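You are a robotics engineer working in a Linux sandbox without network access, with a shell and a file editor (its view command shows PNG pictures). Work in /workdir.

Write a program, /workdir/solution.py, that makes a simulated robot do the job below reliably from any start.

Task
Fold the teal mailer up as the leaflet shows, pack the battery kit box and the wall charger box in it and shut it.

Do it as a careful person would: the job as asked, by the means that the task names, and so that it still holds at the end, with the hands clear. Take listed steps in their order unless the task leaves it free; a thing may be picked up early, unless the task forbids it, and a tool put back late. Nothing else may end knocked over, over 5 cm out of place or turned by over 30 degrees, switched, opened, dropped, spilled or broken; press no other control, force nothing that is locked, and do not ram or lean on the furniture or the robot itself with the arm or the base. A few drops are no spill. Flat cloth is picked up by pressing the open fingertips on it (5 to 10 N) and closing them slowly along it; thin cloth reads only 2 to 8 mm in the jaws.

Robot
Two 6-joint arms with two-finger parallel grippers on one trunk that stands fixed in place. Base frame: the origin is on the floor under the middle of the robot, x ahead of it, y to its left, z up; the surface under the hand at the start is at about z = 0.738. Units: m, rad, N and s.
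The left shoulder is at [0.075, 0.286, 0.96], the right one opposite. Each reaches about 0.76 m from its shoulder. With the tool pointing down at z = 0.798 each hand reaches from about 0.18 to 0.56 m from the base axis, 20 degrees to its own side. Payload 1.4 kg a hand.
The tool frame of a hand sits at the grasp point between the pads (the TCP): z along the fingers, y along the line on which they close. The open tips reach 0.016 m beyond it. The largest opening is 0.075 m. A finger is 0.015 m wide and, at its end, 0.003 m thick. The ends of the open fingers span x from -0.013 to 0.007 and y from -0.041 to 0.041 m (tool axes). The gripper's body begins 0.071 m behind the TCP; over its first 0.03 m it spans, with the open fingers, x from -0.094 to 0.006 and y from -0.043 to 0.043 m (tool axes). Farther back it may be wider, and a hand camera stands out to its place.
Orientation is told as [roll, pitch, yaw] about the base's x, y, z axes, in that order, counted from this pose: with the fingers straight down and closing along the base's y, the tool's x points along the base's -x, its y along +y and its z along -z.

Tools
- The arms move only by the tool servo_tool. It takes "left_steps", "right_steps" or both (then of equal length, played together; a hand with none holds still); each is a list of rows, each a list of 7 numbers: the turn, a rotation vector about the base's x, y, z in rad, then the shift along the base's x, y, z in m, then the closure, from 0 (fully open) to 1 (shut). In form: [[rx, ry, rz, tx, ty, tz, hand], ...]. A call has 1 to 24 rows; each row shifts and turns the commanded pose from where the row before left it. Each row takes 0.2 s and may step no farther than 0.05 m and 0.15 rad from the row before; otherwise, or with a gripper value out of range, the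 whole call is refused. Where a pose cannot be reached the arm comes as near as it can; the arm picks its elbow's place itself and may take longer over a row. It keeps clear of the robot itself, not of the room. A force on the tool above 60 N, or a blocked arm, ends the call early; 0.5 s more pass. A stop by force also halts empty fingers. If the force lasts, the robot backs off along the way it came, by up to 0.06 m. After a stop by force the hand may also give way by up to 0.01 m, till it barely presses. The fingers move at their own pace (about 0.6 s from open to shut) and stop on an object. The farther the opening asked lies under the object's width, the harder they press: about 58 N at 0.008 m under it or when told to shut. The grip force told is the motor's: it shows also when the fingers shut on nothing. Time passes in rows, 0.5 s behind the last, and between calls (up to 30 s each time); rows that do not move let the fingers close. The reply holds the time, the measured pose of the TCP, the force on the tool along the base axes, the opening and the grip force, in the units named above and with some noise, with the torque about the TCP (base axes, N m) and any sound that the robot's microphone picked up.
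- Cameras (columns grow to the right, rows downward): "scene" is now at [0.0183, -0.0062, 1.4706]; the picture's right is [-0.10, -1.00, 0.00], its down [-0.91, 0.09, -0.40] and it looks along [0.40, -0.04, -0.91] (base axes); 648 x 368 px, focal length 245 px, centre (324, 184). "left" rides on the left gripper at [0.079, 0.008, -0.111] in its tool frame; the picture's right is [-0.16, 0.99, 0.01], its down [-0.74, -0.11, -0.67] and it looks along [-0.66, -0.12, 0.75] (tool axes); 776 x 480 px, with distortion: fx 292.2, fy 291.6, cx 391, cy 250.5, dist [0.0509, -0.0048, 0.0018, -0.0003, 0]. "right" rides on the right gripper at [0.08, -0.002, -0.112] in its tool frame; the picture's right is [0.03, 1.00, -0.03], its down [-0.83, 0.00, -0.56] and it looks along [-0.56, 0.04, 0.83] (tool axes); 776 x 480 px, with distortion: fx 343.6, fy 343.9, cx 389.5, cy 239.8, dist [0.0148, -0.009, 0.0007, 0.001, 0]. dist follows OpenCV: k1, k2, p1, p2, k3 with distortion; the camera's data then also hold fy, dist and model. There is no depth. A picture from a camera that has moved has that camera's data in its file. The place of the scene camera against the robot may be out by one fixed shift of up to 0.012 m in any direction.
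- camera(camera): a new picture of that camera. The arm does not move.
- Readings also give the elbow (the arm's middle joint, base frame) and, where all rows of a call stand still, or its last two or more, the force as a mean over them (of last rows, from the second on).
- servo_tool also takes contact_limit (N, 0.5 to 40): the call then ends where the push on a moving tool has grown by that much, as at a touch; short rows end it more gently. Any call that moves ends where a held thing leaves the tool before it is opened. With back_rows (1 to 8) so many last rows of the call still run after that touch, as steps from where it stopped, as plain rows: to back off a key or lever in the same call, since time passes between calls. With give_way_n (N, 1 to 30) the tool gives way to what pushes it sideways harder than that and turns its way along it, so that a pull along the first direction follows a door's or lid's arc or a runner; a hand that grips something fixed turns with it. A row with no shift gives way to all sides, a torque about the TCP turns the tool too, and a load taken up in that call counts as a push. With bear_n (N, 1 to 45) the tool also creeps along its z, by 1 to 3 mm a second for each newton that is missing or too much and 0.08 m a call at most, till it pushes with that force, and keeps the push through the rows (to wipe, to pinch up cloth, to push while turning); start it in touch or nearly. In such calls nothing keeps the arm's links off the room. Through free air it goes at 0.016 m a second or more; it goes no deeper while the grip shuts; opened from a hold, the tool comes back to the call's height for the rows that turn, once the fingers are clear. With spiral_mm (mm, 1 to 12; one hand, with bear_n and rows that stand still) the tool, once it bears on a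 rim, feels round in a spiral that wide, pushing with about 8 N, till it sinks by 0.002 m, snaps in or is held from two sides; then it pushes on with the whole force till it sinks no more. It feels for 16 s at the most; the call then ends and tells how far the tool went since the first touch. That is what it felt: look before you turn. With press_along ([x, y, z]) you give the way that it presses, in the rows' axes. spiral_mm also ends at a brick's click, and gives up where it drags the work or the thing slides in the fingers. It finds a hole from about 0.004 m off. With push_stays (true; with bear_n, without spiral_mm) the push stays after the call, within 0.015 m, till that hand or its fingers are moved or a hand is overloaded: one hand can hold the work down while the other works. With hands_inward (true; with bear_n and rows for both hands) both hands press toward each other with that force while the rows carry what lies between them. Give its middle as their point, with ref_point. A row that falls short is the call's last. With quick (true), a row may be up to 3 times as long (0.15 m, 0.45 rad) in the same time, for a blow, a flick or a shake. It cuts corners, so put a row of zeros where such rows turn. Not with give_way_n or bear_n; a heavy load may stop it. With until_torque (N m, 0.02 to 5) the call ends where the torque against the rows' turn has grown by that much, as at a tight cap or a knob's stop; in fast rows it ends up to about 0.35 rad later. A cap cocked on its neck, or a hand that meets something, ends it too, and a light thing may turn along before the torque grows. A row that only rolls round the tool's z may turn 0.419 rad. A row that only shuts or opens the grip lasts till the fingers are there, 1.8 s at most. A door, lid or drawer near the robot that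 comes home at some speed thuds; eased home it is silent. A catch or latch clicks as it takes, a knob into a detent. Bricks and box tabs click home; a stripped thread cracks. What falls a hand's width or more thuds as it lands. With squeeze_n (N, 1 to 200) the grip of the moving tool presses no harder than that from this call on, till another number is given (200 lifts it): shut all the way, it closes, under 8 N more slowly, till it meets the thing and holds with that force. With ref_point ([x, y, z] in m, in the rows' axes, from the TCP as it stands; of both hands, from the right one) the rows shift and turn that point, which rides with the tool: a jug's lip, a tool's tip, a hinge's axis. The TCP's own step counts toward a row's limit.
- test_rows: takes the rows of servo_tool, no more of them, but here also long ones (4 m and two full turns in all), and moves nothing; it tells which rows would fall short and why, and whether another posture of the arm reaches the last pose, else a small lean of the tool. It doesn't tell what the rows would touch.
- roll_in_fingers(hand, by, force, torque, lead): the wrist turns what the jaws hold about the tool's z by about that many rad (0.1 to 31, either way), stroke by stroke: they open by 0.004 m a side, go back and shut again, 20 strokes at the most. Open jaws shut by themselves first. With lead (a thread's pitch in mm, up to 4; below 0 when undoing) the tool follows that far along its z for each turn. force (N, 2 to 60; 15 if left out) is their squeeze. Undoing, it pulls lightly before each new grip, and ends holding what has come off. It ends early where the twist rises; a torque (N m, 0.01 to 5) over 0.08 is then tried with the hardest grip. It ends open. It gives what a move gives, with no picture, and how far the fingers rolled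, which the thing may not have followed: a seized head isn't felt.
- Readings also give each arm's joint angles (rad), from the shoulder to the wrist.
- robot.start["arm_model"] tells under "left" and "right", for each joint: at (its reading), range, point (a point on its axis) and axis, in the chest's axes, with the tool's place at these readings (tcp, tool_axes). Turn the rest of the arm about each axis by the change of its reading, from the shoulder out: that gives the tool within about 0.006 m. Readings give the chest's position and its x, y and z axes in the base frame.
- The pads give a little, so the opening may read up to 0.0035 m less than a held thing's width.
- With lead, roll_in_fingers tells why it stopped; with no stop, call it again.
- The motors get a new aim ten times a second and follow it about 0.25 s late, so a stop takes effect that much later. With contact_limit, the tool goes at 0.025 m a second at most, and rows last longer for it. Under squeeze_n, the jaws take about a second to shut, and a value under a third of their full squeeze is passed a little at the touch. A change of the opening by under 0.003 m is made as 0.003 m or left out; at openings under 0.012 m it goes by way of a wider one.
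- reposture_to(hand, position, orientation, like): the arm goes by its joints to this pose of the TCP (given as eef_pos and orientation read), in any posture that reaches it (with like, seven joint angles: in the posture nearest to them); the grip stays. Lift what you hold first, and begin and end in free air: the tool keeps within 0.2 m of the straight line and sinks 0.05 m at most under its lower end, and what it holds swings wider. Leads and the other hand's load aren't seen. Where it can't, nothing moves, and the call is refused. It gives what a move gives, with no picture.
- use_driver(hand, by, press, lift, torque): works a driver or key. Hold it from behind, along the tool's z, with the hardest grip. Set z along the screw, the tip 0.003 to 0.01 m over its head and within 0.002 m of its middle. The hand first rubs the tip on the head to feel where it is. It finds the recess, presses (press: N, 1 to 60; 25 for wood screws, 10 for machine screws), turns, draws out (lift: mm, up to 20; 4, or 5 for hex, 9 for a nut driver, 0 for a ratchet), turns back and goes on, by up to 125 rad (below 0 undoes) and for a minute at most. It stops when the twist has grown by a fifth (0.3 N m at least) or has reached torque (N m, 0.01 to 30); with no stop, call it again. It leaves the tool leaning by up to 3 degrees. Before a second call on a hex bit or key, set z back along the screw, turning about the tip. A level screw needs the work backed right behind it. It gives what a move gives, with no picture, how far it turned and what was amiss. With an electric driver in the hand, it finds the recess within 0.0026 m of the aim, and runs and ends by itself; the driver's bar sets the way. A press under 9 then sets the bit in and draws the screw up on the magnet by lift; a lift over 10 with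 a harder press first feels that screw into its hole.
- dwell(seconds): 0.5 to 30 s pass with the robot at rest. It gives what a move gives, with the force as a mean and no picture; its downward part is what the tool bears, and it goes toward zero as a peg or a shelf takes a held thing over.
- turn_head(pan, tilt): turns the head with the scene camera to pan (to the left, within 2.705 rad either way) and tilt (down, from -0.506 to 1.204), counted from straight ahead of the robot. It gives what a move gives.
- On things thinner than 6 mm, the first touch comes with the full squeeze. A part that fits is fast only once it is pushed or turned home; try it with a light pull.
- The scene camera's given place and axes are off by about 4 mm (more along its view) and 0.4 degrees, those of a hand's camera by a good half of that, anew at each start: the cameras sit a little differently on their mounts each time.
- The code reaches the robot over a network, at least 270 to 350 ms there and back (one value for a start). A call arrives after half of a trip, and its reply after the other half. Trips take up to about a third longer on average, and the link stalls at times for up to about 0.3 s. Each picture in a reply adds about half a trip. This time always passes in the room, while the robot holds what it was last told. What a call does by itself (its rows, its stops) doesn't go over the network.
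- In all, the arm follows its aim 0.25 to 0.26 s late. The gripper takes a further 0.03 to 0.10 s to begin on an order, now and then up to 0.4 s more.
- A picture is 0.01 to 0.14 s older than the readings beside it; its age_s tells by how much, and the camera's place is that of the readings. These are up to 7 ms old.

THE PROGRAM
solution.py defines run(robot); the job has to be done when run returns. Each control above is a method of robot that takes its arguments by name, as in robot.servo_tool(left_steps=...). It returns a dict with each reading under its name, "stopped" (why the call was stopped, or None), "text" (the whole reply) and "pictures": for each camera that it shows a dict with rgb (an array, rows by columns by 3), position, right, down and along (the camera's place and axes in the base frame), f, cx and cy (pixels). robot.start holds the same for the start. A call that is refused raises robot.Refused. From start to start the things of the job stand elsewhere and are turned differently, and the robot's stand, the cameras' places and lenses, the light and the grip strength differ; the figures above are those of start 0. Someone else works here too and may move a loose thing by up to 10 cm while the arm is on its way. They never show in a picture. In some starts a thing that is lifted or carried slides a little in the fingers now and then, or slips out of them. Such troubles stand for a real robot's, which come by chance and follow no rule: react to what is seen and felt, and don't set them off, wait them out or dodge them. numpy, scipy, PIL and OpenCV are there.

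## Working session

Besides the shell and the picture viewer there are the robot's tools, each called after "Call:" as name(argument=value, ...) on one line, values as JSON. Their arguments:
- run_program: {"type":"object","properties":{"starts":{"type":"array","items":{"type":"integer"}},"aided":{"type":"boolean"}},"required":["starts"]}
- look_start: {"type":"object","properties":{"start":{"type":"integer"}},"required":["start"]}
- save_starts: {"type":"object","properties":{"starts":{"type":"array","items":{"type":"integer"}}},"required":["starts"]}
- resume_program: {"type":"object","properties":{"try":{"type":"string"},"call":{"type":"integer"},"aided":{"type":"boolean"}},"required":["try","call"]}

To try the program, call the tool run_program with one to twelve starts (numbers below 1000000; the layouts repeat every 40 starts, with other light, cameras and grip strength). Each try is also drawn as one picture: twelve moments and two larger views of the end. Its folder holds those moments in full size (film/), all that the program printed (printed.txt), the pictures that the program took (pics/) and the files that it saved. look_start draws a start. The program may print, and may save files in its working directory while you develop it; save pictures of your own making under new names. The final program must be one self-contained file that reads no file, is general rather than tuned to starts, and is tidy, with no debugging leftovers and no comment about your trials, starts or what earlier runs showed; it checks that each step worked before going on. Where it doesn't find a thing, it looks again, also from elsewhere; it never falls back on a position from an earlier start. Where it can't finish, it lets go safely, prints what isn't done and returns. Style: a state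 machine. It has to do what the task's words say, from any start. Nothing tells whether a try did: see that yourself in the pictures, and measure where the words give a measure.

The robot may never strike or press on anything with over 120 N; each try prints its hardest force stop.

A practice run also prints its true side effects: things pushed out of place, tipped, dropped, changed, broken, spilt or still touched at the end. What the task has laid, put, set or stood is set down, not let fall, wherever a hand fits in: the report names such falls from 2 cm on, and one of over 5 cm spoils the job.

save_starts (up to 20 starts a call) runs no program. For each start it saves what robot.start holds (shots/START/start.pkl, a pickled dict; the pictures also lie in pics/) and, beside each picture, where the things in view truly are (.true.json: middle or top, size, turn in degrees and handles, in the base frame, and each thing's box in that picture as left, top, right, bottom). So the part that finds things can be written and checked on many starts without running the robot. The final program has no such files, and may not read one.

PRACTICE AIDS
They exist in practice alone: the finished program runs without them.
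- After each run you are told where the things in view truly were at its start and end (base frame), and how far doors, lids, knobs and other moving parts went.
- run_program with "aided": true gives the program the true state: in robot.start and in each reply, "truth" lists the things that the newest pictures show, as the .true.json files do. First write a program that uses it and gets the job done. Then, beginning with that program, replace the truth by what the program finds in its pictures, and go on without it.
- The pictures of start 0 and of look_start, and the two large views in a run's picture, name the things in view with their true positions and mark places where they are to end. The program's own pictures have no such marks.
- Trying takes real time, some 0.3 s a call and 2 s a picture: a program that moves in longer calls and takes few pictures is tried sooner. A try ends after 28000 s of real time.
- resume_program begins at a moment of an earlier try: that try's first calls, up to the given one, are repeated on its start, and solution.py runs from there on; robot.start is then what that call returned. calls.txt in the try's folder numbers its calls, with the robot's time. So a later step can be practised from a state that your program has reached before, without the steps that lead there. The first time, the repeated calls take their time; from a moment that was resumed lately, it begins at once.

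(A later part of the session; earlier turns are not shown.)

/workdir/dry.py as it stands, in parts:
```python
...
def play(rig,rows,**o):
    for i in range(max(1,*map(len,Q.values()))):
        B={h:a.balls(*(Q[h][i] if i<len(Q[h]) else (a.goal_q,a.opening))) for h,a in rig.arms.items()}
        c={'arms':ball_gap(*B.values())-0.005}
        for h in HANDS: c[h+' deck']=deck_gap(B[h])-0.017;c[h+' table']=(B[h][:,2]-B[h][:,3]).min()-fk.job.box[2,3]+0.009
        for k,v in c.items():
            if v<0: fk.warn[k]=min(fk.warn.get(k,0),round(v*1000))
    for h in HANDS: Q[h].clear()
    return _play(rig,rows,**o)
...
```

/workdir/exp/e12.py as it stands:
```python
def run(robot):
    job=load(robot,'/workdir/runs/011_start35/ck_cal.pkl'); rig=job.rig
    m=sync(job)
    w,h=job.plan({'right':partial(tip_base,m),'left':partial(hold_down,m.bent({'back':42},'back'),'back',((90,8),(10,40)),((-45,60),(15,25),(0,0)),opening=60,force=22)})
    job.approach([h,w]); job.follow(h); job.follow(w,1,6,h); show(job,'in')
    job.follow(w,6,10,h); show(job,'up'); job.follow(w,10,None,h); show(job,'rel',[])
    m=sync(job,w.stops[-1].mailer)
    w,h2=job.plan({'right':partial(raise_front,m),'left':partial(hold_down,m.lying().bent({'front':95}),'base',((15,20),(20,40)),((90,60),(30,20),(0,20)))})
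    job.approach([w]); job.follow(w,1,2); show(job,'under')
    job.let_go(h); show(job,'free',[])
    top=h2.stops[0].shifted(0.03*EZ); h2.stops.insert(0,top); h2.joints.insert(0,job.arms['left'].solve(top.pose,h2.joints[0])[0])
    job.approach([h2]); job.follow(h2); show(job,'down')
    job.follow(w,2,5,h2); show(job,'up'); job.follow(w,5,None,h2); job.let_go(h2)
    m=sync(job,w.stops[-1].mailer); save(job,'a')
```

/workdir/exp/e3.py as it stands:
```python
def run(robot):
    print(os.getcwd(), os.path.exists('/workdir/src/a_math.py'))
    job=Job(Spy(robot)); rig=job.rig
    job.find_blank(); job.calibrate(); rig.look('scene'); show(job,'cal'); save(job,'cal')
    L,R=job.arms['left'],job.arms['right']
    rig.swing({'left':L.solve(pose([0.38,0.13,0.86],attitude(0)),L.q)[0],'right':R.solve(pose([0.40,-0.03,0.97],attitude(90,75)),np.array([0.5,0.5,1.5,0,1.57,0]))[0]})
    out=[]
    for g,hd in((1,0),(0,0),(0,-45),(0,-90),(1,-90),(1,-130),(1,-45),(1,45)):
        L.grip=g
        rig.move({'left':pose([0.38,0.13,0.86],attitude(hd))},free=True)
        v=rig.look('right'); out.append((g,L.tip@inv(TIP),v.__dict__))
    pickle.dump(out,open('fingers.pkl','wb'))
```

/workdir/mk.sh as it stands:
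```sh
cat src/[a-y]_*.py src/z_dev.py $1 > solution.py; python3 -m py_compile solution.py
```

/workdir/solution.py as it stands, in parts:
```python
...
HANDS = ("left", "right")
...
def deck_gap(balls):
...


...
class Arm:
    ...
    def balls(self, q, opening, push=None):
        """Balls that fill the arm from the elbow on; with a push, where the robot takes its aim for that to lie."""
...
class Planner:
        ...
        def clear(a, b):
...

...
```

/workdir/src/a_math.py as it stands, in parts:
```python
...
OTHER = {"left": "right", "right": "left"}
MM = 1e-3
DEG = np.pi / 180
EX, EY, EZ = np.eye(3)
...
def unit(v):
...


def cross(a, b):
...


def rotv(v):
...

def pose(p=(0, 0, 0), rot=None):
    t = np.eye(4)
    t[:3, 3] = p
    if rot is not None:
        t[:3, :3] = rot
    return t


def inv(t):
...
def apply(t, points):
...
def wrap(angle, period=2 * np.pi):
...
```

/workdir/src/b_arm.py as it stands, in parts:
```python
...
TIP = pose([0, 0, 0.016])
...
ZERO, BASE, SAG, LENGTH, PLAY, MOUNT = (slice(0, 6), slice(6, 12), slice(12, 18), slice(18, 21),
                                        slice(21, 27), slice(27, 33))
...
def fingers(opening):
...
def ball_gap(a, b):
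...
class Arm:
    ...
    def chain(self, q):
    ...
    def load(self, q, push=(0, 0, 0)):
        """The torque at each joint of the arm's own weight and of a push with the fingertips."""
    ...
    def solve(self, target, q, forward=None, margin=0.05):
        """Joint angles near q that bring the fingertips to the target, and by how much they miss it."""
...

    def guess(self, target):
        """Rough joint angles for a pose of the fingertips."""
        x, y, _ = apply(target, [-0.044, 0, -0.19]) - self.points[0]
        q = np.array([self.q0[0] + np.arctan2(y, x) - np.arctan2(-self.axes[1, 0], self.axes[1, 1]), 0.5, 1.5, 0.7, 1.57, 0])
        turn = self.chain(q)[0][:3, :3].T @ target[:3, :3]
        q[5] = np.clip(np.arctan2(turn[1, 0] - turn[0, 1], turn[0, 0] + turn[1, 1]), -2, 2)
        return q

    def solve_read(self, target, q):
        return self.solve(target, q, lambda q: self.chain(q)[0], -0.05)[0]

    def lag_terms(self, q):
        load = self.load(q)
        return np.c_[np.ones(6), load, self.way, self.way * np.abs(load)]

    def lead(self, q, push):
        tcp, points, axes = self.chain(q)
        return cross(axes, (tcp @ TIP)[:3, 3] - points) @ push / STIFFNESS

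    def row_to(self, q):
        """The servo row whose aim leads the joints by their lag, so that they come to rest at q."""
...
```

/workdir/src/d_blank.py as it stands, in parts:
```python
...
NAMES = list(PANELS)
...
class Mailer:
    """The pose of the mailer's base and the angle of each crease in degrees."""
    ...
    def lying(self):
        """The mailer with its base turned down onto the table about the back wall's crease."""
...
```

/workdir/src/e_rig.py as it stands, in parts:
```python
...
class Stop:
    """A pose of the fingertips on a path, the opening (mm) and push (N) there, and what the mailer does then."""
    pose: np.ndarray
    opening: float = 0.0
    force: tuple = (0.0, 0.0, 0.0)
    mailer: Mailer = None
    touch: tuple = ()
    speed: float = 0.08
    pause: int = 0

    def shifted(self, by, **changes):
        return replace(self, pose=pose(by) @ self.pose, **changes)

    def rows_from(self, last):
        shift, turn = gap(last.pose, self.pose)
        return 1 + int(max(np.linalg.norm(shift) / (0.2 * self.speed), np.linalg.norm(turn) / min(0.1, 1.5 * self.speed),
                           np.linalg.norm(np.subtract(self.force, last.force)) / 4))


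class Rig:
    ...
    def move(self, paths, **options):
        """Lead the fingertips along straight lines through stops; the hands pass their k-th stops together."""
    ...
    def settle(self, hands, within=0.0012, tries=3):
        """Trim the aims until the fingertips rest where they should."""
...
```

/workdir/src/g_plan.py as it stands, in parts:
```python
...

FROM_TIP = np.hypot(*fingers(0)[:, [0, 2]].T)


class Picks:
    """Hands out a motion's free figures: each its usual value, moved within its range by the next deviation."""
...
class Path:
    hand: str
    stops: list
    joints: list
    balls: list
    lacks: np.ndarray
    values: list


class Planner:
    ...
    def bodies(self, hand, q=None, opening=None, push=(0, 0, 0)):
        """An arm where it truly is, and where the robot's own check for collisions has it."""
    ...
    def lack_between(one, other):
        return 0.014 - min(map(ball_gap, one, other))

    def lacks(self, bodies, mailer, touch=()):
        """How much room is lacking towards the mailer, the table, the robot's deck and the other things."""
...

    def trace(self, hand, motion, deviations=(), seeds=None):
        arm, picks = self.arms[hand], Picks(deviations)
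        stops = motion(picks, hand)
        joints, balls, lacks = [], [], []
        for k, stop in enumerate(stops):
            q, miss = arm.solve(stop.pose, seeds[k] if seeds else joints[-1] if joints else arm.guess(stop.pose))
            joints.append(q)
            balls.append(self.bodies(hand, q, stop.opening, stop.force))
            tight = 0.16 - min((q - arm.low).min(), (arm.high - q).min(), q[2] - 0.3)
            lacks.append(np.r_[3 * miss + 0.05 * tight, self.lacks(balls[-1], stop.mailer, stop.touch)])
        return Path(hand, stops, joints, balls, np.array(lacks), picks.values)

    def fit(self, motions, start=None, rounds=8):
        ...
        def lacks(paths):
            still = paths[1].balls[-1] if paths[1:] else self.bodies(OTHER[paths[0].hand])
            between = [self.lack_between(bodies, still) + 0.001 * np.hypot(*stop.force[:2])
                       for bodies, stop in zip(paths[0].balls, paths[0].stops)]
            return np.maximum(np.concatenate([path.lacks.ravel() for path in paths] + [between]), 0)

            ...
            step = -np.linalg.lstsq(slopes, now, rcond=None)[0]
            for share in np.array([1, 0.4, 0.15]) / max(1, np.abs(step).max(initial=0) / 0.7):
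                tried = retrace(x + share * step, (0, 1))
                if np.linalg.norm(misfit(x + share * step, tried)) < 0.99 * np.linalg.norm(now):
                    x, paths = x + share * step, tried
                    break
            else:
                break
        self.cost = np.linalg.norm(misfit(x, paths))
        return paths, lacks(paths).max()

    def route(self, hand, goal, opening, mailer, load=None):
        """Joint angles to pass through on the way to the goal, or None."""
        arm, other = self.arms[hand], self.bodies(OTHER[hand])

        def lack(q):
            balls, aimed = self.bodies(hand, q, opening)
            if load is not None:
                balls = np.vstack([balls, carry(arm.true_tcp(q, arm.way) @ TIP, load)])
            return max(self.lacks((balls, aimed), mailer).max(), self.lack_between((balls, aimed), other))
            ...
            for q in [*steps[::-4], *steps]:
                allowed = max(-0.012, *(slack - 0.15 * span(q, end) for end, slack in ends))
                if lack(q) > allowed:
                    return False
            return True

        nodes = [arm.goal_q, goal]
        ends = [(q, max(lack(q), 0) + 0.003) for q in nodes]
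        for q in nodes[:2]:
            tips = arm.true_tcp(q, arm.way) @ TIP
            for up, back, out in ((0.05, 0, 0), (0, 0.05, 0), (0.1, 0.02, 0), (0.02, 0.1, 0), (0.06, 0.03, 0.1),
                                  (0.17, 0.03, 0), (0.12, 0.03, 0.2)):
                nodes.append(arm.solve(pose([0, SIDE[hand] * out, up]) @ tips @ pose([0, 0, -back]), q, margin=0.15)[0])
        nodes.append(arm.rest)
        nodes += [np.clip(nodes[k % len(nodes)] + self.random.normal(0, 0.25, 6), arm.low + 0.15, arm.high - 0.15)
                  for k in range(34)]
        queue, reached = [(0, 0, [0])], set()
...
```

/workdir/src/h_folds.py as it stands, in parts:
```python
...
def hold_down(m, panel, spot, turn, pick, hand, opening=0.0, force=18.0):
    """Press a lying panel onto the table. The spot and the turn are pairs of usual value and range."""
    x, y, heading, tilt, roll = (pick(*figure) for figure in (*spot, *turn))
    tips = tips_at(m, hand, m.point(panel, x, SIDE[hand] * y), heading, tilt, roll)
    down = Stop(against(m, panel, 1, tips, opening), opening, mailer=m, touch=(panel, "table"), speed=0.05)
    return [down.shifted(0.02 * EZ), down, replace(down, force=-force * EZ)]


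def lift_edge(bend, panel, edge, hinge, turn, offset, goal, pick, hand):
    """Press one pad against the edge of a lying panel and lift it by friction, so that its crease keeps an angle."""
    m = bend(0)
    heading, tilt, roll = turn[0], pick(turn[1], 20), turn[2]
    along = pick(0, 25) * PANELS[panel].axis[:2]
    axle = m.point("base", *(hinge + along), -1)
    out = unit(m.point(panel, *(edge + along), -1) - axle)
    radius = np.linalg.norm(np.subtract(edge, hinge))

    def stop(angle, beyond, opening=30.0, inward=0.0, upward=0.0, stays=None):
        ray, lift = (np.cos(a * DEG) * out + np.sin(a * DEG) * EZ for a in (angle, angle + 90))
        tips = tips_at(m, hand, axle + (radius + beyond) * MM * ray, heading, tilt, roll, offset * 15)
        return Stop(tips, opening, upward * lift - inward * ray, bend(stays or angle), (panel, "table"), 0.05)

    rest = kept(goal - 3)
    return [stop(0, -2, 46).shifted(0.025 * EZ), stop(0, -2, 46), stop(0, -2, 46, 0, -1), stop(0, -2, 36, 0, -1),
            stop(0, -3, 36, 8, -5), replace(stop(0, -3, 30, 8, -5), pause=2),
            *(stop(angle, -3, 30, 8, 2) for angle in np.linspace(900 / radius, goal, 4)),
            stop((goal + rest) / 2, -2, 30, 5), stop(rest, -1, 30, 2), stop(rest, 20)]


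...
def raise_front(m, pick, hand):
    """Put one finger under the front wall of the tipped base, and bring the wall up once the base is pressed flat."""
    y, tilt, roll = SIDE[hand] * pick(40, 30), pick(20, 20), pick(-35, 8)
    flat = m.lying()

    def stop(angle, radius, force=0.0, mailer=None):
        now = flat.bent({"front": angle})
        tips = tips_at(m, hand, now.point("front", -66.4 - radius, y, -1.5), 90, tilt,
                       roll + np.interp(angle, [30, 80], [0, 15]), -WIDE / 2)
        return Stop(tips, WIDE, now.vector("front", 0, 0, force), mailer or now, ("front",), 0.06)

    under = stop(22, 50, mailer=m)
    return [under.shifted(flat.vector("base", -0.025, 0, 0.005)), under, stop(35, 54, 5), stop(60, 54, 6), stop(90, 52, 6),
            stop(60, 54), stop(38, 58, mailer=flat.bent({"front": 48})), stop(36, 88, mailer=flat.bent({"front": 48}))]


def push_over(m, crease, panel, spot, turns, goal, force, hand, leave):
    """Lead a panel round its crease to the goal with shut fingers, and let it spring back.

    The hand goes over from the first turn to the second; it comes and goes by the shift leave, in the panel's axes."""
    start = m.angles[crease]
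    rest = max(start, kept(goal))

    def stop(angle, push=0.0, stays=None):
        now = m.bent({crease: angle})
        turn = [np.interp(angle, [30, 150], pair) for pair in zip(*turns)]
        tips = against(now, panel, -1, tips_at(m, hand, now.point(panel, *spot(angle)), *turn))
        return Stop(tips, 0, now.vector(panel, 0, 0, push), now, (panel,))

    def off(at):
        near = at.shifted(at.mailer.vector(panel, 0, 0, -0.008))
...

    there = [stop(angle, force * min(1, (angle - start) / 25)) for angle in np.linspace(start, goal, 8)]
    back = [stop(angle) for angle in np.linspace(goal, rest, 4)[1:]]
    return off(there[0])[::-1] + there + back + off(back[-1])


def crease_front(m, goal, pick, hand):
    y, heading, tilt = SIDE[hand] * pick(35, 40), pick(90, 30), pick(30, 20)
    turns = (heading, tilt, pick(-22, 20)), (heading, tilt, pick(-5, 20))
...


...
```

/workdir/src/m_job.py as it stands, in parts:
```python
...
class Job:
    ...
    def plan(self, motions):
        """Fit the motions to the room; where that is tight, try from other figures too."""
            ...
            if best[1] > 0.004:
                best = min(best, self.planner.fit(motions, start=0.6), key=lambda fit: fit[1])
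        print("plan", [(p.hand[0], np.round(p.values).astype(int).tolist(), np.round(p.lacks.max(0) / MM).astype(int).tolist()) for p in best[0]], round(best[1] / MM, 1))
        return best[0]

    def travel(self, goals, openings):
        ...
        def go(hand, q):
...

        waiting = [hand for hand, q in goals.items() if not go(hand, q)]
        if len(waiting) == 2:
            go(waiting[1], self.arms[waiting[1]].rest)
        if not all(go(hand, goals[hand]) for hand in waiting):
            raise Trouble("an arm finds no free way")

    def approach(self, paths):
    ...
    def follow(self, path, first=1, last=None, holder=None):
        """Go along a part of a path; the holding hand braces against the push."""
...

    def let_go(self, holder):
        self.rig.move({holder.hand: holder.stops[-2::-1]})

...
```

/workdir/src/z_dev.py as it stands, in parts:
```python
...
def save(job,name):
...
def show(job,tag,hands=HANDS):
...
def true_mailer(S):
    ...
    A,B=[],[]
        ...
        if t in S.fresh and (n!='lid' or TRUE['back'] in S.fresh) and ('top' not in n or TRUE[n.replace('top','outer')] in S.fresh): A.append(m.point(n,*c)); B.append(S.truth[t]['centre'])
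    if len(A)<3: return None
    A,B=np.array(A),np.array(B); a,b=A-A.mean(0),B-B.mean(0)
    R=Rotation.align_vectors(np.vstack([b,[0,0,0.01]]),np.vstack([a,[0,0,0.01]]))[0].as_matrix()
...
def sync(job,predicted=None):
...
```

Call:
resume_program(try="runs/011_start35", call=34, aided=true)

```text
start 35: the program crashed; ended at 98 s after 8 calls; force stops 0; side effects: post box front is still touched; post box back is still touched; picture: runs/033_start35/film.png
truly, at the start (base frame, m): teal mailer middle [0.415, 0.032, 0.749], turned -93.0 degrees; battery kit box middle [0.621, -0.221, 0.756], turned -160.0 degrees; teal mailer inside top [0.419, 0.032, 0.75], turned -93.0 degrees; wall charger box middle [0.401, -0.259, 0.761], turned 163.0 degrees; teal mailer right inner wall middle [0.403, -0.186, 0.749], turned to 0.0 degrees (shut 90.0, open 0.0); teal mailer right wall top middle [0.405, -0.148, 0.749], turned to 0.0 degrees (shut 90.0, open 0.0); teal mailer right front ear middle [0.308, -0.097, 0.749], turned to -0.0 degrees (shut 90.0, open 0.0); teal mailer right outer wall middle [0.407, -0.111, 0.749], turned to 0.0 degrees (shut 90.0, open 0.0); yellow cloth middle [0.463, 0.563, 0.766], its own corners [[0.547, 0.576, 0.753], [0.496, 0.514, 0.75], [0.377, 0.542, 0.748], [0.424, 0.676, 0.75]], 29% lying open; teal mailer left inner wall middle [0.428, 0.25, 0.749], turned to 0.0 degrees (shut 90.0, open 0.0); camera module middle [0.485, -0.385, 0.765], turned -106.0 degrees; teal mailer left wall top middle [0.426, 0.213, 0.749], turned to 0.0 degrees (shut 90.0, open 0.0); teal mailer left front ear middle [0.324, 0.173, 0.749], turned to -0.0 degrees (shut 90.0, open 0.0); teal mailer right back ear middle [0.507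, -0.108, 0.749], turned to 0.0 degrees (shut 90.0, open 0.0); camera module middle [0.472, -0.432, 0.765], turned -106.0 degrees; teal mailer left outer wall middle [0.424, 0.175, 0.749], turned to 0.0 degrees (shut 90.0, open 0.0)
truly, at the end (base frame, m): teal mailer middle [0.415, 0.032, 0.749], turned -93.0 degrees; battery kit box middle [0.621, -0.221, 0.756], turned -160.0 degrees; teal mailer inside top [0.419, 0.032, 0.75], turned -93.0 degrees; teal mailer back wall middle [0.516, 0.026, 0.749], turned to 0.0 degrees (shut 90.0, open 0.0); teal mailer front wall middle [0.315, 0.038, 0.749], turned to -0.1 degrees (shut 90.0, open 0.0); teal mailer right front ear middle [0.308, -0.097, 0.749], turned to 0.0 degrees (shut 90.0, open 0.0); teal mailer lid middle [0.616, 0.021, 0.749], turned to 0.0 degrees (shut 90.0, open 0.0); teal mailer left back ear middle [0.523, 0.161, 0.749], turned to 0.0 degrees (shut 90.0, open 0.0); teal mailer right back ear middle [0.507, -0.108, 0.749], turned to 0.0 degrees (shut 90.0, open 0.0); teal mailer right outer wall middle [0.407, -0.111, 0.749], turned to 0.0 degrees (shut 90.0, open 0.0); teal mailer left outer wall middle [0.424, 0.175, 0.749], turned to 0.0 degrees (shut 90.0, open 0.0); teal mailer left lid wing middle [0.624, 0.144, 0.749], turned to 0.0 degrees (shut 90.0, open 0.0); teal mailer right lid wing middle [0.61, -0.102, 0.749], turned to 0.0 degrees (shut 90.0, open 0.0); teal mailer left wall top middle [0.426, 0.213, 0.749], turned to -0.0 degrees (shut 90.0, open 0.0); teal mailer right inner wall middle [0.403, -0.186, 0.749], turned to -0.0 degrees (shut 90.0, open 0.0); teal mailer left front ear middle [0.324, 0.173, 0.749], turned to 0.0 degrees (shut 90.0, open 0.0)
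truly, parts that move: teal mailer right inner wall turns from 90 (shut) to 0 (open) degrees: 0 at the start, 0 to 0 on the way, -0 at the end; teal mailer right wall top turns from 90 (shut) to 0 (open) degrees: 0 at the start, 0 to 0 on the way, -0 at the end; teal mailer right front ear turns from 90 (shut) to 0 (open) degrees: -0 at the start, -0 to -0 on the way, 0 at the end; teal mailer right outer wall turns from 90 (shut) to 0 (open) degrees: 0 at the start, 0 to 0 on the way, 0 at the end; teal mailer left inner wall turns from 90 (shut) to 0 (open) degrees: 0 at the start, 0 to 0 on the way, 0 at the end; teal mailer left wall top turns from 90 (shut) to 0 (open) degrees: 0 at the start, 0 to 0 on the way, -0 at the end; teal mailer left front ear turns from 90 (shut) to 0 (open) degrees: -0 at the start, -0 to -0 on the way, 0 at the end; teal mailer right back ear turns from 90 (shut) to 0 (open) degrees: 0 at the start, 0 to 0 on the way, 0 at the end
no truth {'wall charger box', 'teal mailer left inner wall', 'earpiece', 'vibration motor', 'lens ring', 'teal mailer', 'loudspeaker', 'yellow cloth', 'camera module', 'charging coil', 'teal mailer inside', 'parts carrier', 'sim reader', 'battery kit box'}
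plan [('r', [18, -9], [-36, -9, -8, -53, -784]), ('l', [96, 1, -43, 11, 0], [1, 2, -14, -123, -887])] 1.8
41 in |l 86.6,5.9,2.5 e-9.1,5.0,-0.0 F0,4,25 w60.2 |r -119.1,-59.8,0.4 e-1.0,-5.6,-1.1 F-9,-2,7 w30.1 |  [0.415, 0.032, 0.749] -93.0 t0
   [42] right hand out of reach, approached as far as the arm can: row 1 (row 1: the arm would meet the other arm; short by 0.016 m and 0.035 rad)
['right hand out of reach, approached as far as the arm can: row 1 (row 1: the arm would meet the other arm; short by 0.016 m and 0.035 rad)'] None
Traceback (most recent call last):
  File "solution.py", line 1135, in run
    job.follow(w,6,10,h); show(job,'up'); job.follow(w,10,None,h); show(job,'rel',[])
    ~~~~~~~~~~^^^^^^^^^^
  File "solution.py", line 995, in follow
    return self.rig.move(stops)
           ~~~~~~~~~~~~~^^^^^^^
  File "solution.py", line 630, in move
    return self.play(rows, **options)
           ~~~~~~~~~^^^^^^^^^^^^^^^^^
  File "solution.py", line 608, in play
    raise Trouble("a move was cut short")
<run_path>.Trouble: a move was cut short
```

```bash
cd /workdir && tail -3 runs/033_start35/calls.txt | cut -c1-600; python3 -c "
import cv2
im=cv2.imread('runs/033_start35/film.png');cv2.imwrite('tmp/m.png',im[600:])"
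```

```text
40 93.1 s servo_tool
41 96.6 s servo_tool
42 97.7 s servo_tool
```

View /workdir/tmp/m.png

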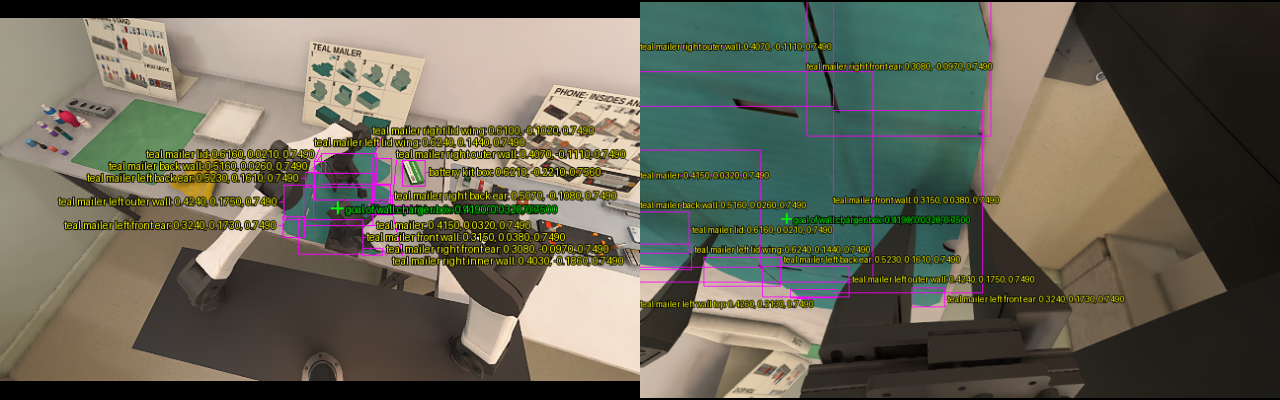

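```bash
cd /workdir && cat > tmp/t.py <<'E'
src=open('dry.py').read().replace("    for h in HANDS: Q[h].clear()","""    if rig.robot.n in(40,41):
        for i in range(len(Q['right']))[:3]:
            B={h:a.balls(*Q[h][i],a.push) for h,a in rig.arms.items()};D=cdist(B['left'][:,:3],B['right'][:,:3])-B['left'][:,3:]-B['right'][:,3];k=np.unravel_index(D.argmin(),D.shape)
            print(rig.robot.n,D.min(),k,B['left'][k[0]]*1000,B['right'][k[1]]*1000,[Q[h][i][0].round(2).tolist() for h in HANDS],[deck_gap(b) for b in B.values()],file=sys.stderr)
    for h in HANDS: Q[h].clear()""")
exec(src)
E
python3 tmp/t.py; ls runs/012_start11; sed -n '/^def run/,$p' runs/012_start11/solution.py
```

```text
plan [('r', [18, -9], [-36, -9, -8, -53, -784]), ('l', [96, 1, -43, 11, 0], [1, 2, -14, -123, -887])] 1.8
plan [('r', [44, 24, -36], [-24, -4, -12, -17, -808]), ('l', [16, 27, 93, 34, 1], [-36, -11, -14, -189, -859])] 0.6
dry time 50 calls 58
calls.txt
film
film.png
pics
printed.txt
solution.py
tr.pkl
def run(robot):
    job=Job(robot); rng=np.random.default_rng(1); out=[]
    def rnd(h,lo,hi):
        a=job.arms[h]
        while 1:
            p=rng.uniform(lo,hi)*[1,SIDE[h],1];d=p[:2]-a.points[0,:2];b=np.arctan2(d[1],d[0])
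            T=pose(p,attitude(b/DEG+rng.uniform(-100,100),rng.uniform(-30,55),rng.uniform(-45,45)))
            q,m=a.solve(T,np.array([-SIDE[h]*b,0.5,1.5,1.0,1.57,0]),lambda q:a.chain(q)[0])
            if m<1e-4 and q[2]>0.5: return T,q
    for k in range(500):
        rows={};rec={};g=float(rng.random()<0.7)
        if k<250:
            h=HANDS[k%2];T,q=rnd(h,[0.33,-0.1,0.74],[0.36,0.3,0.9]);rec[h]=(T,q,np.array([-0.009,0,0]))
        else:
            for h in HANDS: T,q=rnd(h,[0.33,0.13,0.76],[0.47,0.14,0.85]);rec[h]=(T,q,np.array([0,-SIDE[h]*0.006,0]))
        for h,(T,q,d) in rec.items():
            s,t=gap(job.arms[h].aim,T);rows[h+'_steps']=[[*t,*s,g]]+[[0,0,0,*d,g]]*23
        try: r=robot.test_rows(**rows);out.append((rec,g,{k:v for k,v in r.items()}))
        except robot.Refused as e: print(e)
    pickle.dump(out,open('tr.pkl','wb'))41 0.009525290616877785 (np.int64(234), np.int64(104)) [382.7 -21.5 794.7  17. ] [354.4 -19.2 792.5   2. ] [[0.51, 1.33, 0.53, 1.25, 1.71, 1.23], [0.94, 0.44, 2.14, 0.21, 1.54, -0.61]] [np.float64(0.1413057694438561), np.float64(0.10557844047843927)]
41 0.010371207920676083 (np.int64(234), np.int64(110)) [382.7 -21.5 794.7  17. ] [352.2 -20.9 792.6   3.2] [[0.51, 1.33, 0.53, 1.25, 1.71, 1.23], [0.94, 0.46, 2.15, 0.18, 1.55, -0.61]] [np.float64(0.1413057694438561), np.float64(0.10477404703006066)]
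41 0.010092072596132757 (np.int64(234), np.int64(118)) [382.7 -21.5 794.7  17. ] [349.9 -22.  797.4   5.8] [[0.51, 1.33, 0.53, 1.25, 1.71, 1.23], [0.94, 0.49, 2.16, 0.15, 1.55, -0.61]] [np.float64(0.1413057694438561), np.float64(0.10384111713048837)]
```

```bash
cd /workdir && python3 - <<'E'
s=open('src/g_plan.py').read()
s=s.replace("0.001 * np.hypot","0.002 * np.hypot")
open('src/g_plan.py','w').write(s)
s=open('src/z_dev.py').read()
s=s.replace("    if len(A)<3: return None\n","""    if 'teal mailer' in S.fresh:
        t=S.truth['teal mailer']; A.append(np.zeros(3)); B.append(t['centre'])
        if len(A)<3: return Mailer(pose(t['centre'],rotv((t['yaw']+90)*DEG*EZ)@rotv(t['tilt']*DEG*EY)),m.angles)
    if len(A)<3: return None
""")
open('src/z_dev.py','w').write(s)
E
sed -i 's/((-45,60),(15,25),(0,0))/((55,50),(20,25),(0,0))/' exp/e12.py; sh mk.sh exp/e12.py && time python3 dry.py
```

```text
plan [('r', [22, 7], [-37, -9, -7, -53, -784]), ('l', [92, 34, 30, 10, 0], [-17, 1, -14, -151, -887])] 0.6
plan [('r', [47, 25, -36], [-22, -4, -12, -16, -808]), ('l', [16, 31, 97, 35, 0], [-31, -11, -14, -189, -860])] 0.0
dry time 48 calls 58
real	0m2.729s
user	0m2.890s
sys	0m0.036s
```

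Call:
resume_program(try="runs/011_start35", call=34, aided=true)

```text
start 35: the program ran to its end; ended at 130 s after 21 calls; force stops 0; side effects: none; picture: runs/034_start35/film.png
truly, at the start (base frame, m): teal mailer middle [0.415, 0.032, 0.749], turned -93.0 degrees; battery kit box middle [0.621, -0.221, 0.756], turned -160.0 degrees; teal mailer inside top [0.419, 0.032, 0.75], turned -93.0 degrees; wall charger box middle [0.401, -0.259, 0.761], turned 163.0 degrees; teal mailer right inner wall middle [0.403, -0.186, 0.749], turned to 0.0 degrees (shut 90.0, open 0.0); teal mailer right wall top middle [0.405, -0.148, 0.749], turned to 0.0 degrees (shut 90.0, open 0.0); teal mailer right front ear middle [0.308, -0.097, 0.749], turned to -0.0 degrees (shut 90.0, open 0.0); teal mailer right outer wall middle [0.407, -0.111, 0.749], turned to 0.0 degrees (shut 90.0, open 0.0); yellow cloth middle [0.463, 0.563, 0.766], its own corners [[0.547, 0.576, 0.753], [0.496, 0.514, 0.75], [0.377, 0.542, 0.748], [0.424, 0.676, 0.75]], 29% lying open; teal mailer left inner wall middle [0.428, 0.25, 0.749], turned to 0.0 degrees (shut 90.0, open 0.0); camera module middle [0.485, -0.385, 0.765], turned -106.0 degrees; teal mailer left wall top middle [0.426, 0.213, 0.749], turned to 0.0 degrees (shut 90.0, open 0.0); teal mailer left front ear middle [0.324, 0.173, 0.749], turned to -0.0 degrees (shut 90.0, open 0.0); teal mailer right back ear middle [0.507, -0.108, 0.749], turned to 0.0 degrees (shut 90.0, open 0.0); camera module middle [0.472, -0.432, 0.765], turned -106.0 degrees; teal mailer left outer wall middle [0.424, 0.175, 0.749], turned to 0.0 degrees (shut 90.0, open 0.0)
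truly, at the end (base frame, m): teal mailer middle [0.419, 0.032, 0.76], turned -93.0 degrees; battery kit box middle [0.621, -0.221, 0.756], turned -160.0 degrees; teal mailer inside top [0.423, 0.032, 0.761], turned -93.0 degrees; wall charger box middle [0.401, -0.259, 0.761], turned 163.0 degrees; teal mailer front wall middle [0.338, 0.037, 0.802], turned to 53.4 degrees (shut 90.0, open 0.0); teal mailer right front ear middle [0.331, -0.098, 0.801], turned to -0.0 degrees (shut 90.0, open 0.0); teal mailer back wall middle [0.519, 0.027, 0.749], turned to 9.8 degrees (shut 90.0, open 0.0); teal mailer left outer wall middle [0.426, 0.175, 0.76], turned to 0.6 degrees (shut 90.0, open 0.0); teal mailer left front ear middle [0.345, 0.171, 0.801], turned to -0.0 degrees (shut 90.0, open 0.0); teal mailer left back ear middle [0.524, 0.162, 0.749], turned to 0.0 degrees (shut 90.0, open 0.0); teal mailer left wall top middle [0.428, 0.213, 0.761], turned to -0.0 degrees (shut 90.0, open 0.0); teal mailer right outer wall middle [0.411, -0.111, 0.76], turned to 0.5 degrees (shut 90.0, open 0.0); teal mailer left inner wall middle [0.43, 0.25, 0.761], turned to -0.0 degrees (shut 90.0, open 0.0); teal mailer right wall top middle [0.409, -0.148, 0.761], turned to -0.0 degrees (shut 90.0, open 0.0); teal mailer lid middle [0.618, 0.022, 0.749], turned to -0.1 degrees (shut 90.0, open 0.0); teal mailer right back ear middle [0.51, -0.108, 0.749], turned to 0.0 degrees (shut 90.0, open 0.0)
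truly, parts that move: teal mailer right inner wall turns from 90 (shut) to 0 (open) degrees: 0 at the start, 0 to 0 on the way, -0 at the end; teal mailer right wall top turns from 90 (shut) to 0 (open) degrees: 0 at the start, 0 to 0 on the way, -0 at the end; teal mailer right front ear turns from 90 (shut) to 0 (open) degrees: -0 at the start, -0 to -0 on the way, -0 at the end; teal mailer right outer wall turns from 90 (shut) to 0 (open) degrees: 0 at the start, 0 to 3.2 on the way, 0.5 at the end; teal mailer left inner wall turns from 90 (shut) to 0 (open) degrees: 0 at the start, 0 to 0 on the way, -0 at the end; teal mailer left wall top turns from 90 (shut) to 0 (open) degrees: 0 at the start, 0 to 0 on the way, -0 at the end; teal mailer left front ear turns from 90 (shut) to 0 (open) degrees: -0 at the start, -0 to -0 on the way, -0 at the end; teal mailer right back ear turns from 90 (shut) to 0 (open) degrees: 0 at the start, 0 to 0 on the way, 0 at the end
sync [411.  28. 747.] hd -2.9 tilt 0.0 
plan [('r', [22, 7], [-37, -9, -7, -53, -784]), ('l', [92, 34, 30, 10, 0], [-17, 1, -14, -151, -887])] 0.6
41 in |l 88.7,35.2,1.9 e-3.0,1.5,-0.6 F3,2,26 w60.2 |r -118.9,-43.8,0.6 e-0.8,-6.2,-0.9 F-9,-3,10 w30.1 |  [0.415, 0.032, 0.749] -93.0 t0
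42 up |l 89.4,35.4,1.8 e-2.4,1.8,-0.8 F5,0,25 w60.2 |r -79.5,-45.3,119.4 e-3.9,-7.5,-4.9 F-10,-2,2 w30.4 | F=8 B=34 lO=4 rO=3 [0.427, 0.031, 0.786] -93.0 t34
43 rel | F=1 B=9 lO=2 rO=2 [0.417, 0.032, 0.759] -93.0 t9
sync [413.  28. 757.] hd -3.0 tilt 9.2 F=1 B=9 lO=2 rO=2
plan [('r', [47, 19, -37], [-27, 0, -12, -19, -809]), ('l', [16, 31, 102, 36, -1], [-25, -10, -13, -192, -860])] 1.7
47 under |l 91.5,35.2,2.5 e-0.2,1.6,0.1 F-0,1,23 w60.2 |r -88.3,-52.4,34.7 e-5.8,-5.4,-5.1 F-3,-2,1 w74.9 | F=1 B=9 lO=2 rO=2 
48 free | F=1 B=10 lO=1 rO=1 [0.418, 0.032, 0.76] -93.0 t10
51 down |l 16.6,29.9,5.0 e-0.5,-1.2,0.4 F0,0,21 |r -89.4,-50.9,29.4 e-6.8,-3.9,-10.4 F-2,-2,-1 w74.9 | F=19 B=10 lO=1 rO=0 [0.417, 0.032, 0.749] -93.0 t0
52 up |l 13.2,29.7,3.6 e-3.9,-1.4,-1.0 F0,-1,20 |r -15.5,-50.9,72.7 e16.8,-3.7,6.8 F-4,-3,-1 w74.9 | F=106 B=10 lO=1 rO=0 
sync [414.  28. 758.] hd -2.9 tilt 9.7 F=53 B=10 lO=1 rO=0
CHECKPOINT a 55
```

```bash
cd /workdir && python3 - <<'E'
s=open('src/g_plan.py').read()
s=s.replace("""            between = [self.lack_between(bodies, still) + 0.002 * np.hypot(*stop.force[:2])
""","""            touch = paths[1].stops[-1].touch if paths[1:] else NAMES
            between = [max(self.lack_between(bodies, still) + 0.002 * np.hypot(*stop.force[:2]),
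                           self.lacks(still, stop.mailer, touch)[0])
""")
s=s.replace("        self.cost = np","        self.between = lacks(paths)[-len(paths[0].stops):].max()\n        self.cost = np")
open('src/g_plan.py','w').write(s)
s=open('src/m_job.py').read()
s=s.replace("round(best[1] / MM, 1))","round(self.planner.between / MM), round(best[1] / MM, 1))").replace("np.round(p.lacks.max(0) / MM).astype(int).tolist())",'" ".join("%s%d@%d" % (n, l.max() / MM, l.argmax()) for n, l in zip("RMTDO", p.lacks.T) if l.max() > 0.002))')
s=s.replace("    def let_go(self",'''    def fold(self, hand, motion, hold):
        work, holder = self.plan({hand: motion, OTHER[hand]: hold})
        self.approach([holder])
        self.follow(holder)
        self.mailer = work.stops[0].mailer
        self.approach([work])
        first = 1
        for k, stop in enumerate(work.stops):
            if stop.exact:
                self.follow(work, first, k + 1, holder)
                show(self, "pre", [hand])
                self.rig.settle([hand])
                show(self, "at")
                first = k + 1
        self.follow(work, first, None, holder)
        self.let_go(holder)
        return sync(self, work.stops[-1].mailer)

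    def let_go(self''')
s=s.replace("        return self.rig.move(stops)","        return stops[path.hand] and self.rig.move(stops)")
s=s.replace("""        if len(waiting) == 2:
            go(waiting[1], self.arms[waiting[1]].rest)
""","""        if waiting and (waiting[1:] or len(goals) == 1) and not np.any(self.arms[OTHER[waiting[0]]].push):
            openings.setdefault(OTHER[waiting[0]], 0.0)
            go(OTHER[waiting[0]], self.arms[OTHER[waiting[0]]].rest)
""")
open('src/m_job.py','w').write(s)
s=open('src/g_plan.py').read()
s=s.replace("        for q in nodes[:2]:","        if self.lack_between(self.bodies(hand, goal, opening), other) > 0.01:\n            return None\n        for q in nodes[:2]:")
open('src/g_plan.py','w').write(s)
s=open('src/e_rig.py').read()
s=s.replace("    pause: int = 0\n","    pause: int = 0\n    exact: bool = False\n")
open('src/e_rig.py','w').write(s)
s=open('src/h_folds.py').read()
s=s.replace("-1, 38,","-1, 50,").replace("shifted(0.025 * EZ), stop(0, -2, 46),","shifted(0.025 * EZ), stop(0, -2, 46).shifted(0.006 * EZ, exact=True), stop(0, -2, 46),")
s=s.replace("    back = [stop(angle) for","    there[-1].exact = True\n    back = [stop(angle) for")
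s=s.replace("return [down.shifted(0.02 * EZ), down,","return [down.shifted(0.035 * EZ), down,")
open('src/h_folds.py','w').write(s)
E
cat > exp/e13.py <<'E'
def run(robot):
    job=load(robot,'/workdir/runs/011_start35/ck_cal.pkl'); rig=job.rig
    m=sync(job)
    w,h=job.plan({'right':partial(tip_base,m),'left':partial(hold_down,m,'back',((92,8),(30,40)),((30,50),(10,25),(0,0)),opening=60,force=22)})
    job.approach([h,w]); job.follow(h); job.follow(w,1,2,h); rig.settle(['right'])
    job.follow(w,2,11,h); show(job,'up'); job.follow(w,11,None,h)
    m=sync(job,w.stops[-1].mailer)
    w,h2=job.plan({'right':partial(raise_front,m),'left':partial(hold_down,m.lying(),'base',((15,20),(20,40)),((90,60),(30,20),(0,20)))})
    job.approach([w]); job.follow(w,1,2)
    job.let_go(h)
    job.approach([h2]); job.follow(h2); show(job,'down')
    job.follow(w,2,5,h2); show(job,'up',[]); job.follow(w,5,None,h2); job.let_go(h2)
    m=sync(job,w.stops[-1].mailer).lying(); save(job,'a')
    m=job.fold('right',partial(crease_back,m,100),partial(hold_down,m,'base',((10,20),(0,60)),((60,60),(25,20),(-10,30)))).lying(); save(job,'b')
    m=job.fold('right',partial(crease_back,m,147),partial(hold_down,m,'left outer',((-10,20),(160,12)),((90,30),(30,15),(0,0)),opening=75,force=28)).lying(); save(job,'c')
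    m=job.fold('right',partial(crease_front,m,145),partial(hold_down,m,'base',((15,20),(30,50)),((90,60),(35,13),(0,20)))); save(job,'d')
E
sh mk.sh exp/e13.py && time python3 dry.py
```

```text
plan [('r', [17, -8], ''), ('l', [94, 35, 33, 9, 0], '')] 0 0.4
plan [('r', [38, 16, -37], ''), ('l', [25, 29, 41, 25, 11], '')] 16 6.7
plan [('r', [215, 198, 133, 126, -5, 6, 64, -12, -4, 40], 'M4@7'), ('l', [9, -1, 57, 25, -19], '')] 35 7.5
plan [('r', [193, 195, 134, 127, 1, 0, 48, 20, -10, 56], 'R211@14 M5@2'), ('l', [-29, 169, 118, 43, 0], 'R1245@0')] 8 1245.5
miss left 0.015058426965890697 [-0.   0.5  2.   1.1  1.   2. ]
miss left 0.030139301521741674 [-0.   0.5  2.   1.1  1.   2. ]
miss left 0.045253543523411745 [-0.   0.5  2.   1.1  1.   2. ]
miss left 0.06041260657835308 [-0.   0.5  2.   1.1  1.   2. ]
miss left 0.0756108412296191 [-0.   0.5  2.   1.1  1.   2. ]
miss left 0.09084912996971485 [-0.   0.5  2.   1.1  1.   2. ]
miss left 0.1061282822175009 [-0.   0.5  2.   1.1  1.   2. ]
miss left 0.12144755187152546 [-0.   0.5  2.   1.1  1.   2. ]
miss left 0.13680628118123345 [-0.   0.5  2.   1.1  1.   2. ]
miss left 0.15220422819152837 [-0.   0.5  2.   1.1  1.   2. ]
miss left 0.16764125806081243 [-0.   0.5  2.   1.1  1.   2. ]
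miss left 0.1831171332220879 [-0.   0.5  2.   1.1  1.   2. ]
miss left 0.19863143460040875 [-0.   0.5  2.   1.1  0.9  2. ]
miss left 0.21418354557709193 [-0.   0.5  2.   1.1  0.9  2. ]
dry time 149 calls 94
real	0m49.944s
user	0m49.918s
sys	0m0.063s
```

```bash
cd /workdir && python3 - <<'E'
s=open('src/a_math.py').read()
s=s.replace("def pose(p=",'''def turn_about(axis, a, b):
    """The angle about the axis that leads from direction a to direction b."""
    return np.arctan2(cross(a, b) @ axis, a @ b - (a @ axis) * (b @ axis))


def pose(p=''')
open('src/a_math.py','w').write(s)
s=open('src/b_arm.py').read()
a=s.index("    def guess("); b=s.index("    def solve_read")
s=s[:a]+'''    def guess(self, target):
        """Joint angles for a pose of the fingertips, the arm's errors left aside."""
        q, p, axes = self.q0.copy(), self.points, self.axes
        centre = p[5] + axes[5] * ((p[4] - p[5]) @ axes[5])
        upper, fore, short = np.linalg.norm([p[2] - p[1], p[3] - p[2], centre - p[3]], axis=1)
        wrist = apply(target @ inv(self.tcp0 @ TIP), centre)
        q[0] += turn_about(axes[0], centre - p[0], wrist - p[0])
        _, p, axes = self.chain(q)
        reach = wrist - short * unit(target[:3, 2] - (target[:3, 2] @ axes[1]) * axes[1]) - p[1]
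        bend = np.arccos(np.clip((reach @ reach - upper ** 2 - fore ** 2) / (2 * upper * fore), -0.99, 0.99))
        q[2] += bend - turn_about(axes[2], p[2] - p[1], p[3] - p[2])
        q[1] += turn_about(axes[1], self.chain(q)[1][3] - p[1], reach)
        q[3] += turn_about(axes[1], self.chain(q)[2][4], cross(axes[1], target[:3, 2]))
        for j, column in ((4, 2), (5, 0)):
            tcp, _, axes = self.chain(q)
            q[j] += turn_about(axes[j], tcp[:3, column], target[:3, column])
        middle = (self.low + self.high) / 2
        return np.clip(middle + wrap(q - self.errors[ZERO] - middle), self.low + 0.05, self.high - 0.05)

'''+s[b:]
open('src/b_arm.py','w').write(s)
s=open('src/g_plan.py').read()
a=s.index("    def trace("); b=s.index("    def route(")
s=s[:a]+'''    def trace(self, hand, motion, deviations=(), old=None, only=None):
        """The path for these deviations; with an old path, only some of its stops are worked out anew."""
        arm, picks = self.arms[hand], Picks(deviations)
        stops = motion(picks, hand)
        found = list(zip(old.joints, old.bodies, old.lacks)) if old else [None] * len(stops)
        for k in only if old else range(len(stops)):
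            stop = stops[k]
            q, miss = arm.solve(stop.pose, old.joints[k] if old else arm.guess(stop.pose))
            bodies = self.bodies(hand, q, stop.opening, stop.force)
            tight = 0.16 - min((q - arm.low).min(), (arm.high - q).min(), q[2] - 0.3)
            found[k] = q, bodies, np.r_[min(miss, 0.1) + 0.05 * tight, self.lacks(bodies, stop.mailer, stop.touch)]
        joints, bodies, lacks = zip(*found)
        return Path(hand, stops, joints, bodies, np.array(lacks), picks.values)

    def lacks_of(self, paths, only=None):
        """All lacks of the paths, the last being those of the still hand at each stop of the moving one."""
        work, holder = paths[0], paths[-1]
        still = holder.bodies[-1] if paths[1:] else self.bodies(OTHER[work.hand])
        between = np.full(len(work.stops), -1.0)
        for k in range(len(work.stops)) if only is None else only:
            stop = work.stops[k]
            between[k] = self.lack_between(work.bodies[k], still) + 0.002 * np.hypot(*stop.force[:2])
            if paths[1:] and stop.held:
                between[k] = max(between[k], self.lacks(still, stop.mailer, holder.stops[-1].touch)[0])
        return np.concatenate([path.lacks.ravel() for path in paths] + [between])

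    def fit(self, motions, scatter=0.0, rounds=8):
        """Paths for a motion of one hand or of each; the first moves while the second stays at its end.

        Gives the paths and the largest lack of room or reach in m."""
        def traced(x):
            paths = [self.trace(*motion, x[owner == k]) for k, motion in enumerate(motions.items())]
            return paths, self.lacks_of(paths)

        def misfit(x, lacks):
            return np.r_[np.maximum(lacks, 0) / 0.0015, x]

        counts = []
        for hand, motion in motions.items():
            motion(picks := Picks(), hand)
            counts.append(len(picks.values))
        owner = np.repeat(range(len(counts)), counts)
        x = self.random.normal(0, scatter, len(owner))
        paths, lacks = traced(x)
        for _ in range(rounds):
            if lacks.max() < 0.001:
                break
            now, slopes = misfit(x, lacks), []
            pairs = np.flatnonzero(lacks[-len(paths[0].stops):] > -0.001)
            for k, step in zip(owner, 0.05 * np.eye(len(x))):
                path, near = paths[k], list(paths)
                only = {*np.flatnonzero(path.lacks.max(1) > -0.001), *([len(path.stops) - 1] if k else pairs)}
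                near[k] = self.trace(path.hand, motions[path.hand], (x + step)[owner == k], path, only)
                slopes.append((misfit(x + step, self.lacks_of(near, pairs)) - now) / 0.05)
            slopes = np.array(slopes)
            for damping in (0.3, 3, 20, 150):
                step = np.clip(np.linalg.solve(slopes @ slopes.T + damping * np.eye(len(x)), -slopes @ now), -0.7, 0.7)
                tried = traced(x + step)
                if np.linalg.norm(misfit(x + step, tried[1])) < 0.99 * np.linalg.norm(now):
                    x, (paths, lacks) = x + step, tried
                    break
            else:
                break
        paths[0].between, paths[0].cost = lacks[-len(paths[0].stops):], np.linalg.norm(misfit(x, lacks))
        return paths, lacks.max()

'''+s[b:]
s=s.replace("    balls: list","    bodies: list").replace("return 0.014 - min(map(ball_gap, one, other))","return 0.014 - min(ball_gap(a[COARSE], b[COARSE]) for a, b in zip(one, other))")
s=s.replace("FROM_TIP = np.hypot(*fingers(0)[:, [0, 2]].T)\n","FROM_TIP = np.hypot(*fingers(0)[:, [0, 2]].T)\nCOARSE = np.r_[0:len(FROM_TIP):3, -54:0]\n")
open('src/g_plan.py','w').write(s)
s=open('src/e_rig.py').read()
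s=s.replace("    exact: bool = False\n","    exact: bool = False\n    held: bool = True\n")
open('src/e_rig.py','w').write(s)
s=open('src/h_folds.py').read()
s=s.replace("under = stop(22, 50, mailer=m)","under = replace(stop(22, 50, mailer=m), held=False)")
open('src/h_folds.py','w').write(s)
s=open('src/m_job.py').read()
s=s.replace("start=0.6","0.6")
a=s.index('        print("plan"'); b=s.index("        return best[0]")
s=s[:a]+"        tell(best)\n"+s[b:]
open('src/m_job.py','w').write(s)
open('src/z_dev.py','a').write('''def tell(best):
    w=best[0][0]
    print("plan", *["%s%s%s"%(p.hand[0], str(np.round(p.values).astype(int).tolist()).replace(' ',''), " ".join("%s%d@%d" % (n, l.max() / MM, l.argmax()) for n, l in zip("RMTDO", p.lacks.T) if l.max() > 0.002)) for p in best[0]], 'B%d@%d'%(w.between.max()/MM,w.between.argmax()),'c%.1f'%w.cost)
''')
E
sed -i 's/((90,30),(30,15),(0,0))/((75,30),(30,15),(0,0))/' exp/e13.py; sh mk.sh exp/e13.py && time python3 dry.py
```

```text
plan r[10,-1] l[100,58,59,26,0] B2@10 c4.5
plan r[45,25,-35] l[15,29,94,35,0] B0@4 c0.5
plan r[206,193,136,130,1,10,62,11,7,56] l[8,-1,58,27,-20] B0@9 c1.5
plan r[204,191,136,128,8,11,63,10,3,54] l[-3,171,89,45,0]M3@1 B9@8 c12.4
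plan r[57,90,41,-22,-12] l[30,38,72,34,-12] B7@8 c11.7
dry time 116 calls 87
real	0m35.882s
user	0m35.978s
sys	0m0.064s
```

```bash
cd /workdir && sed -i "s/'left outer',((-10,20),(160,12)),((75,30),(30,15),(0,0))/'left inner',((0,15),(200,10)),((85,30),(35,12),(0,0))/; s/((15,20),(30,50)),((90,60),(35,13),(0,20))/((30,20),(50,50)),((70,60),(35,13),(-10,20))/" exp/e13.py; sed -i 's/pick(35, 40), pick(90, 30), pick(30, 20)/pick(45, 40), pick(90, 30), pick(38, 20)/' src/h_folds.py; sh mk.sh exp/e13.py && time python3 dry.py
```

```text
plan r[10,-1] l[100,58,59,26,0] B2@10 c4.5
plan r[45,25,-35] l[15,29,94,35,0] B0@4 c0.5
plan r[206,193,136,130,1,10,62,11,7,56] l[8,-1,58,27,-20] B0@9 c1.5
plan r[204,191,136,129,7,11,62,6,7,53] l[0,200,87,35,0] B0@8 c1.2
plan r[49,89,37,-18,-9] l[29,53,66,33,-12] B9@8 c12.5
dry time 119 calls 88
real	0m19.935s
user	0m20.066s
sys	0m0.052s
```

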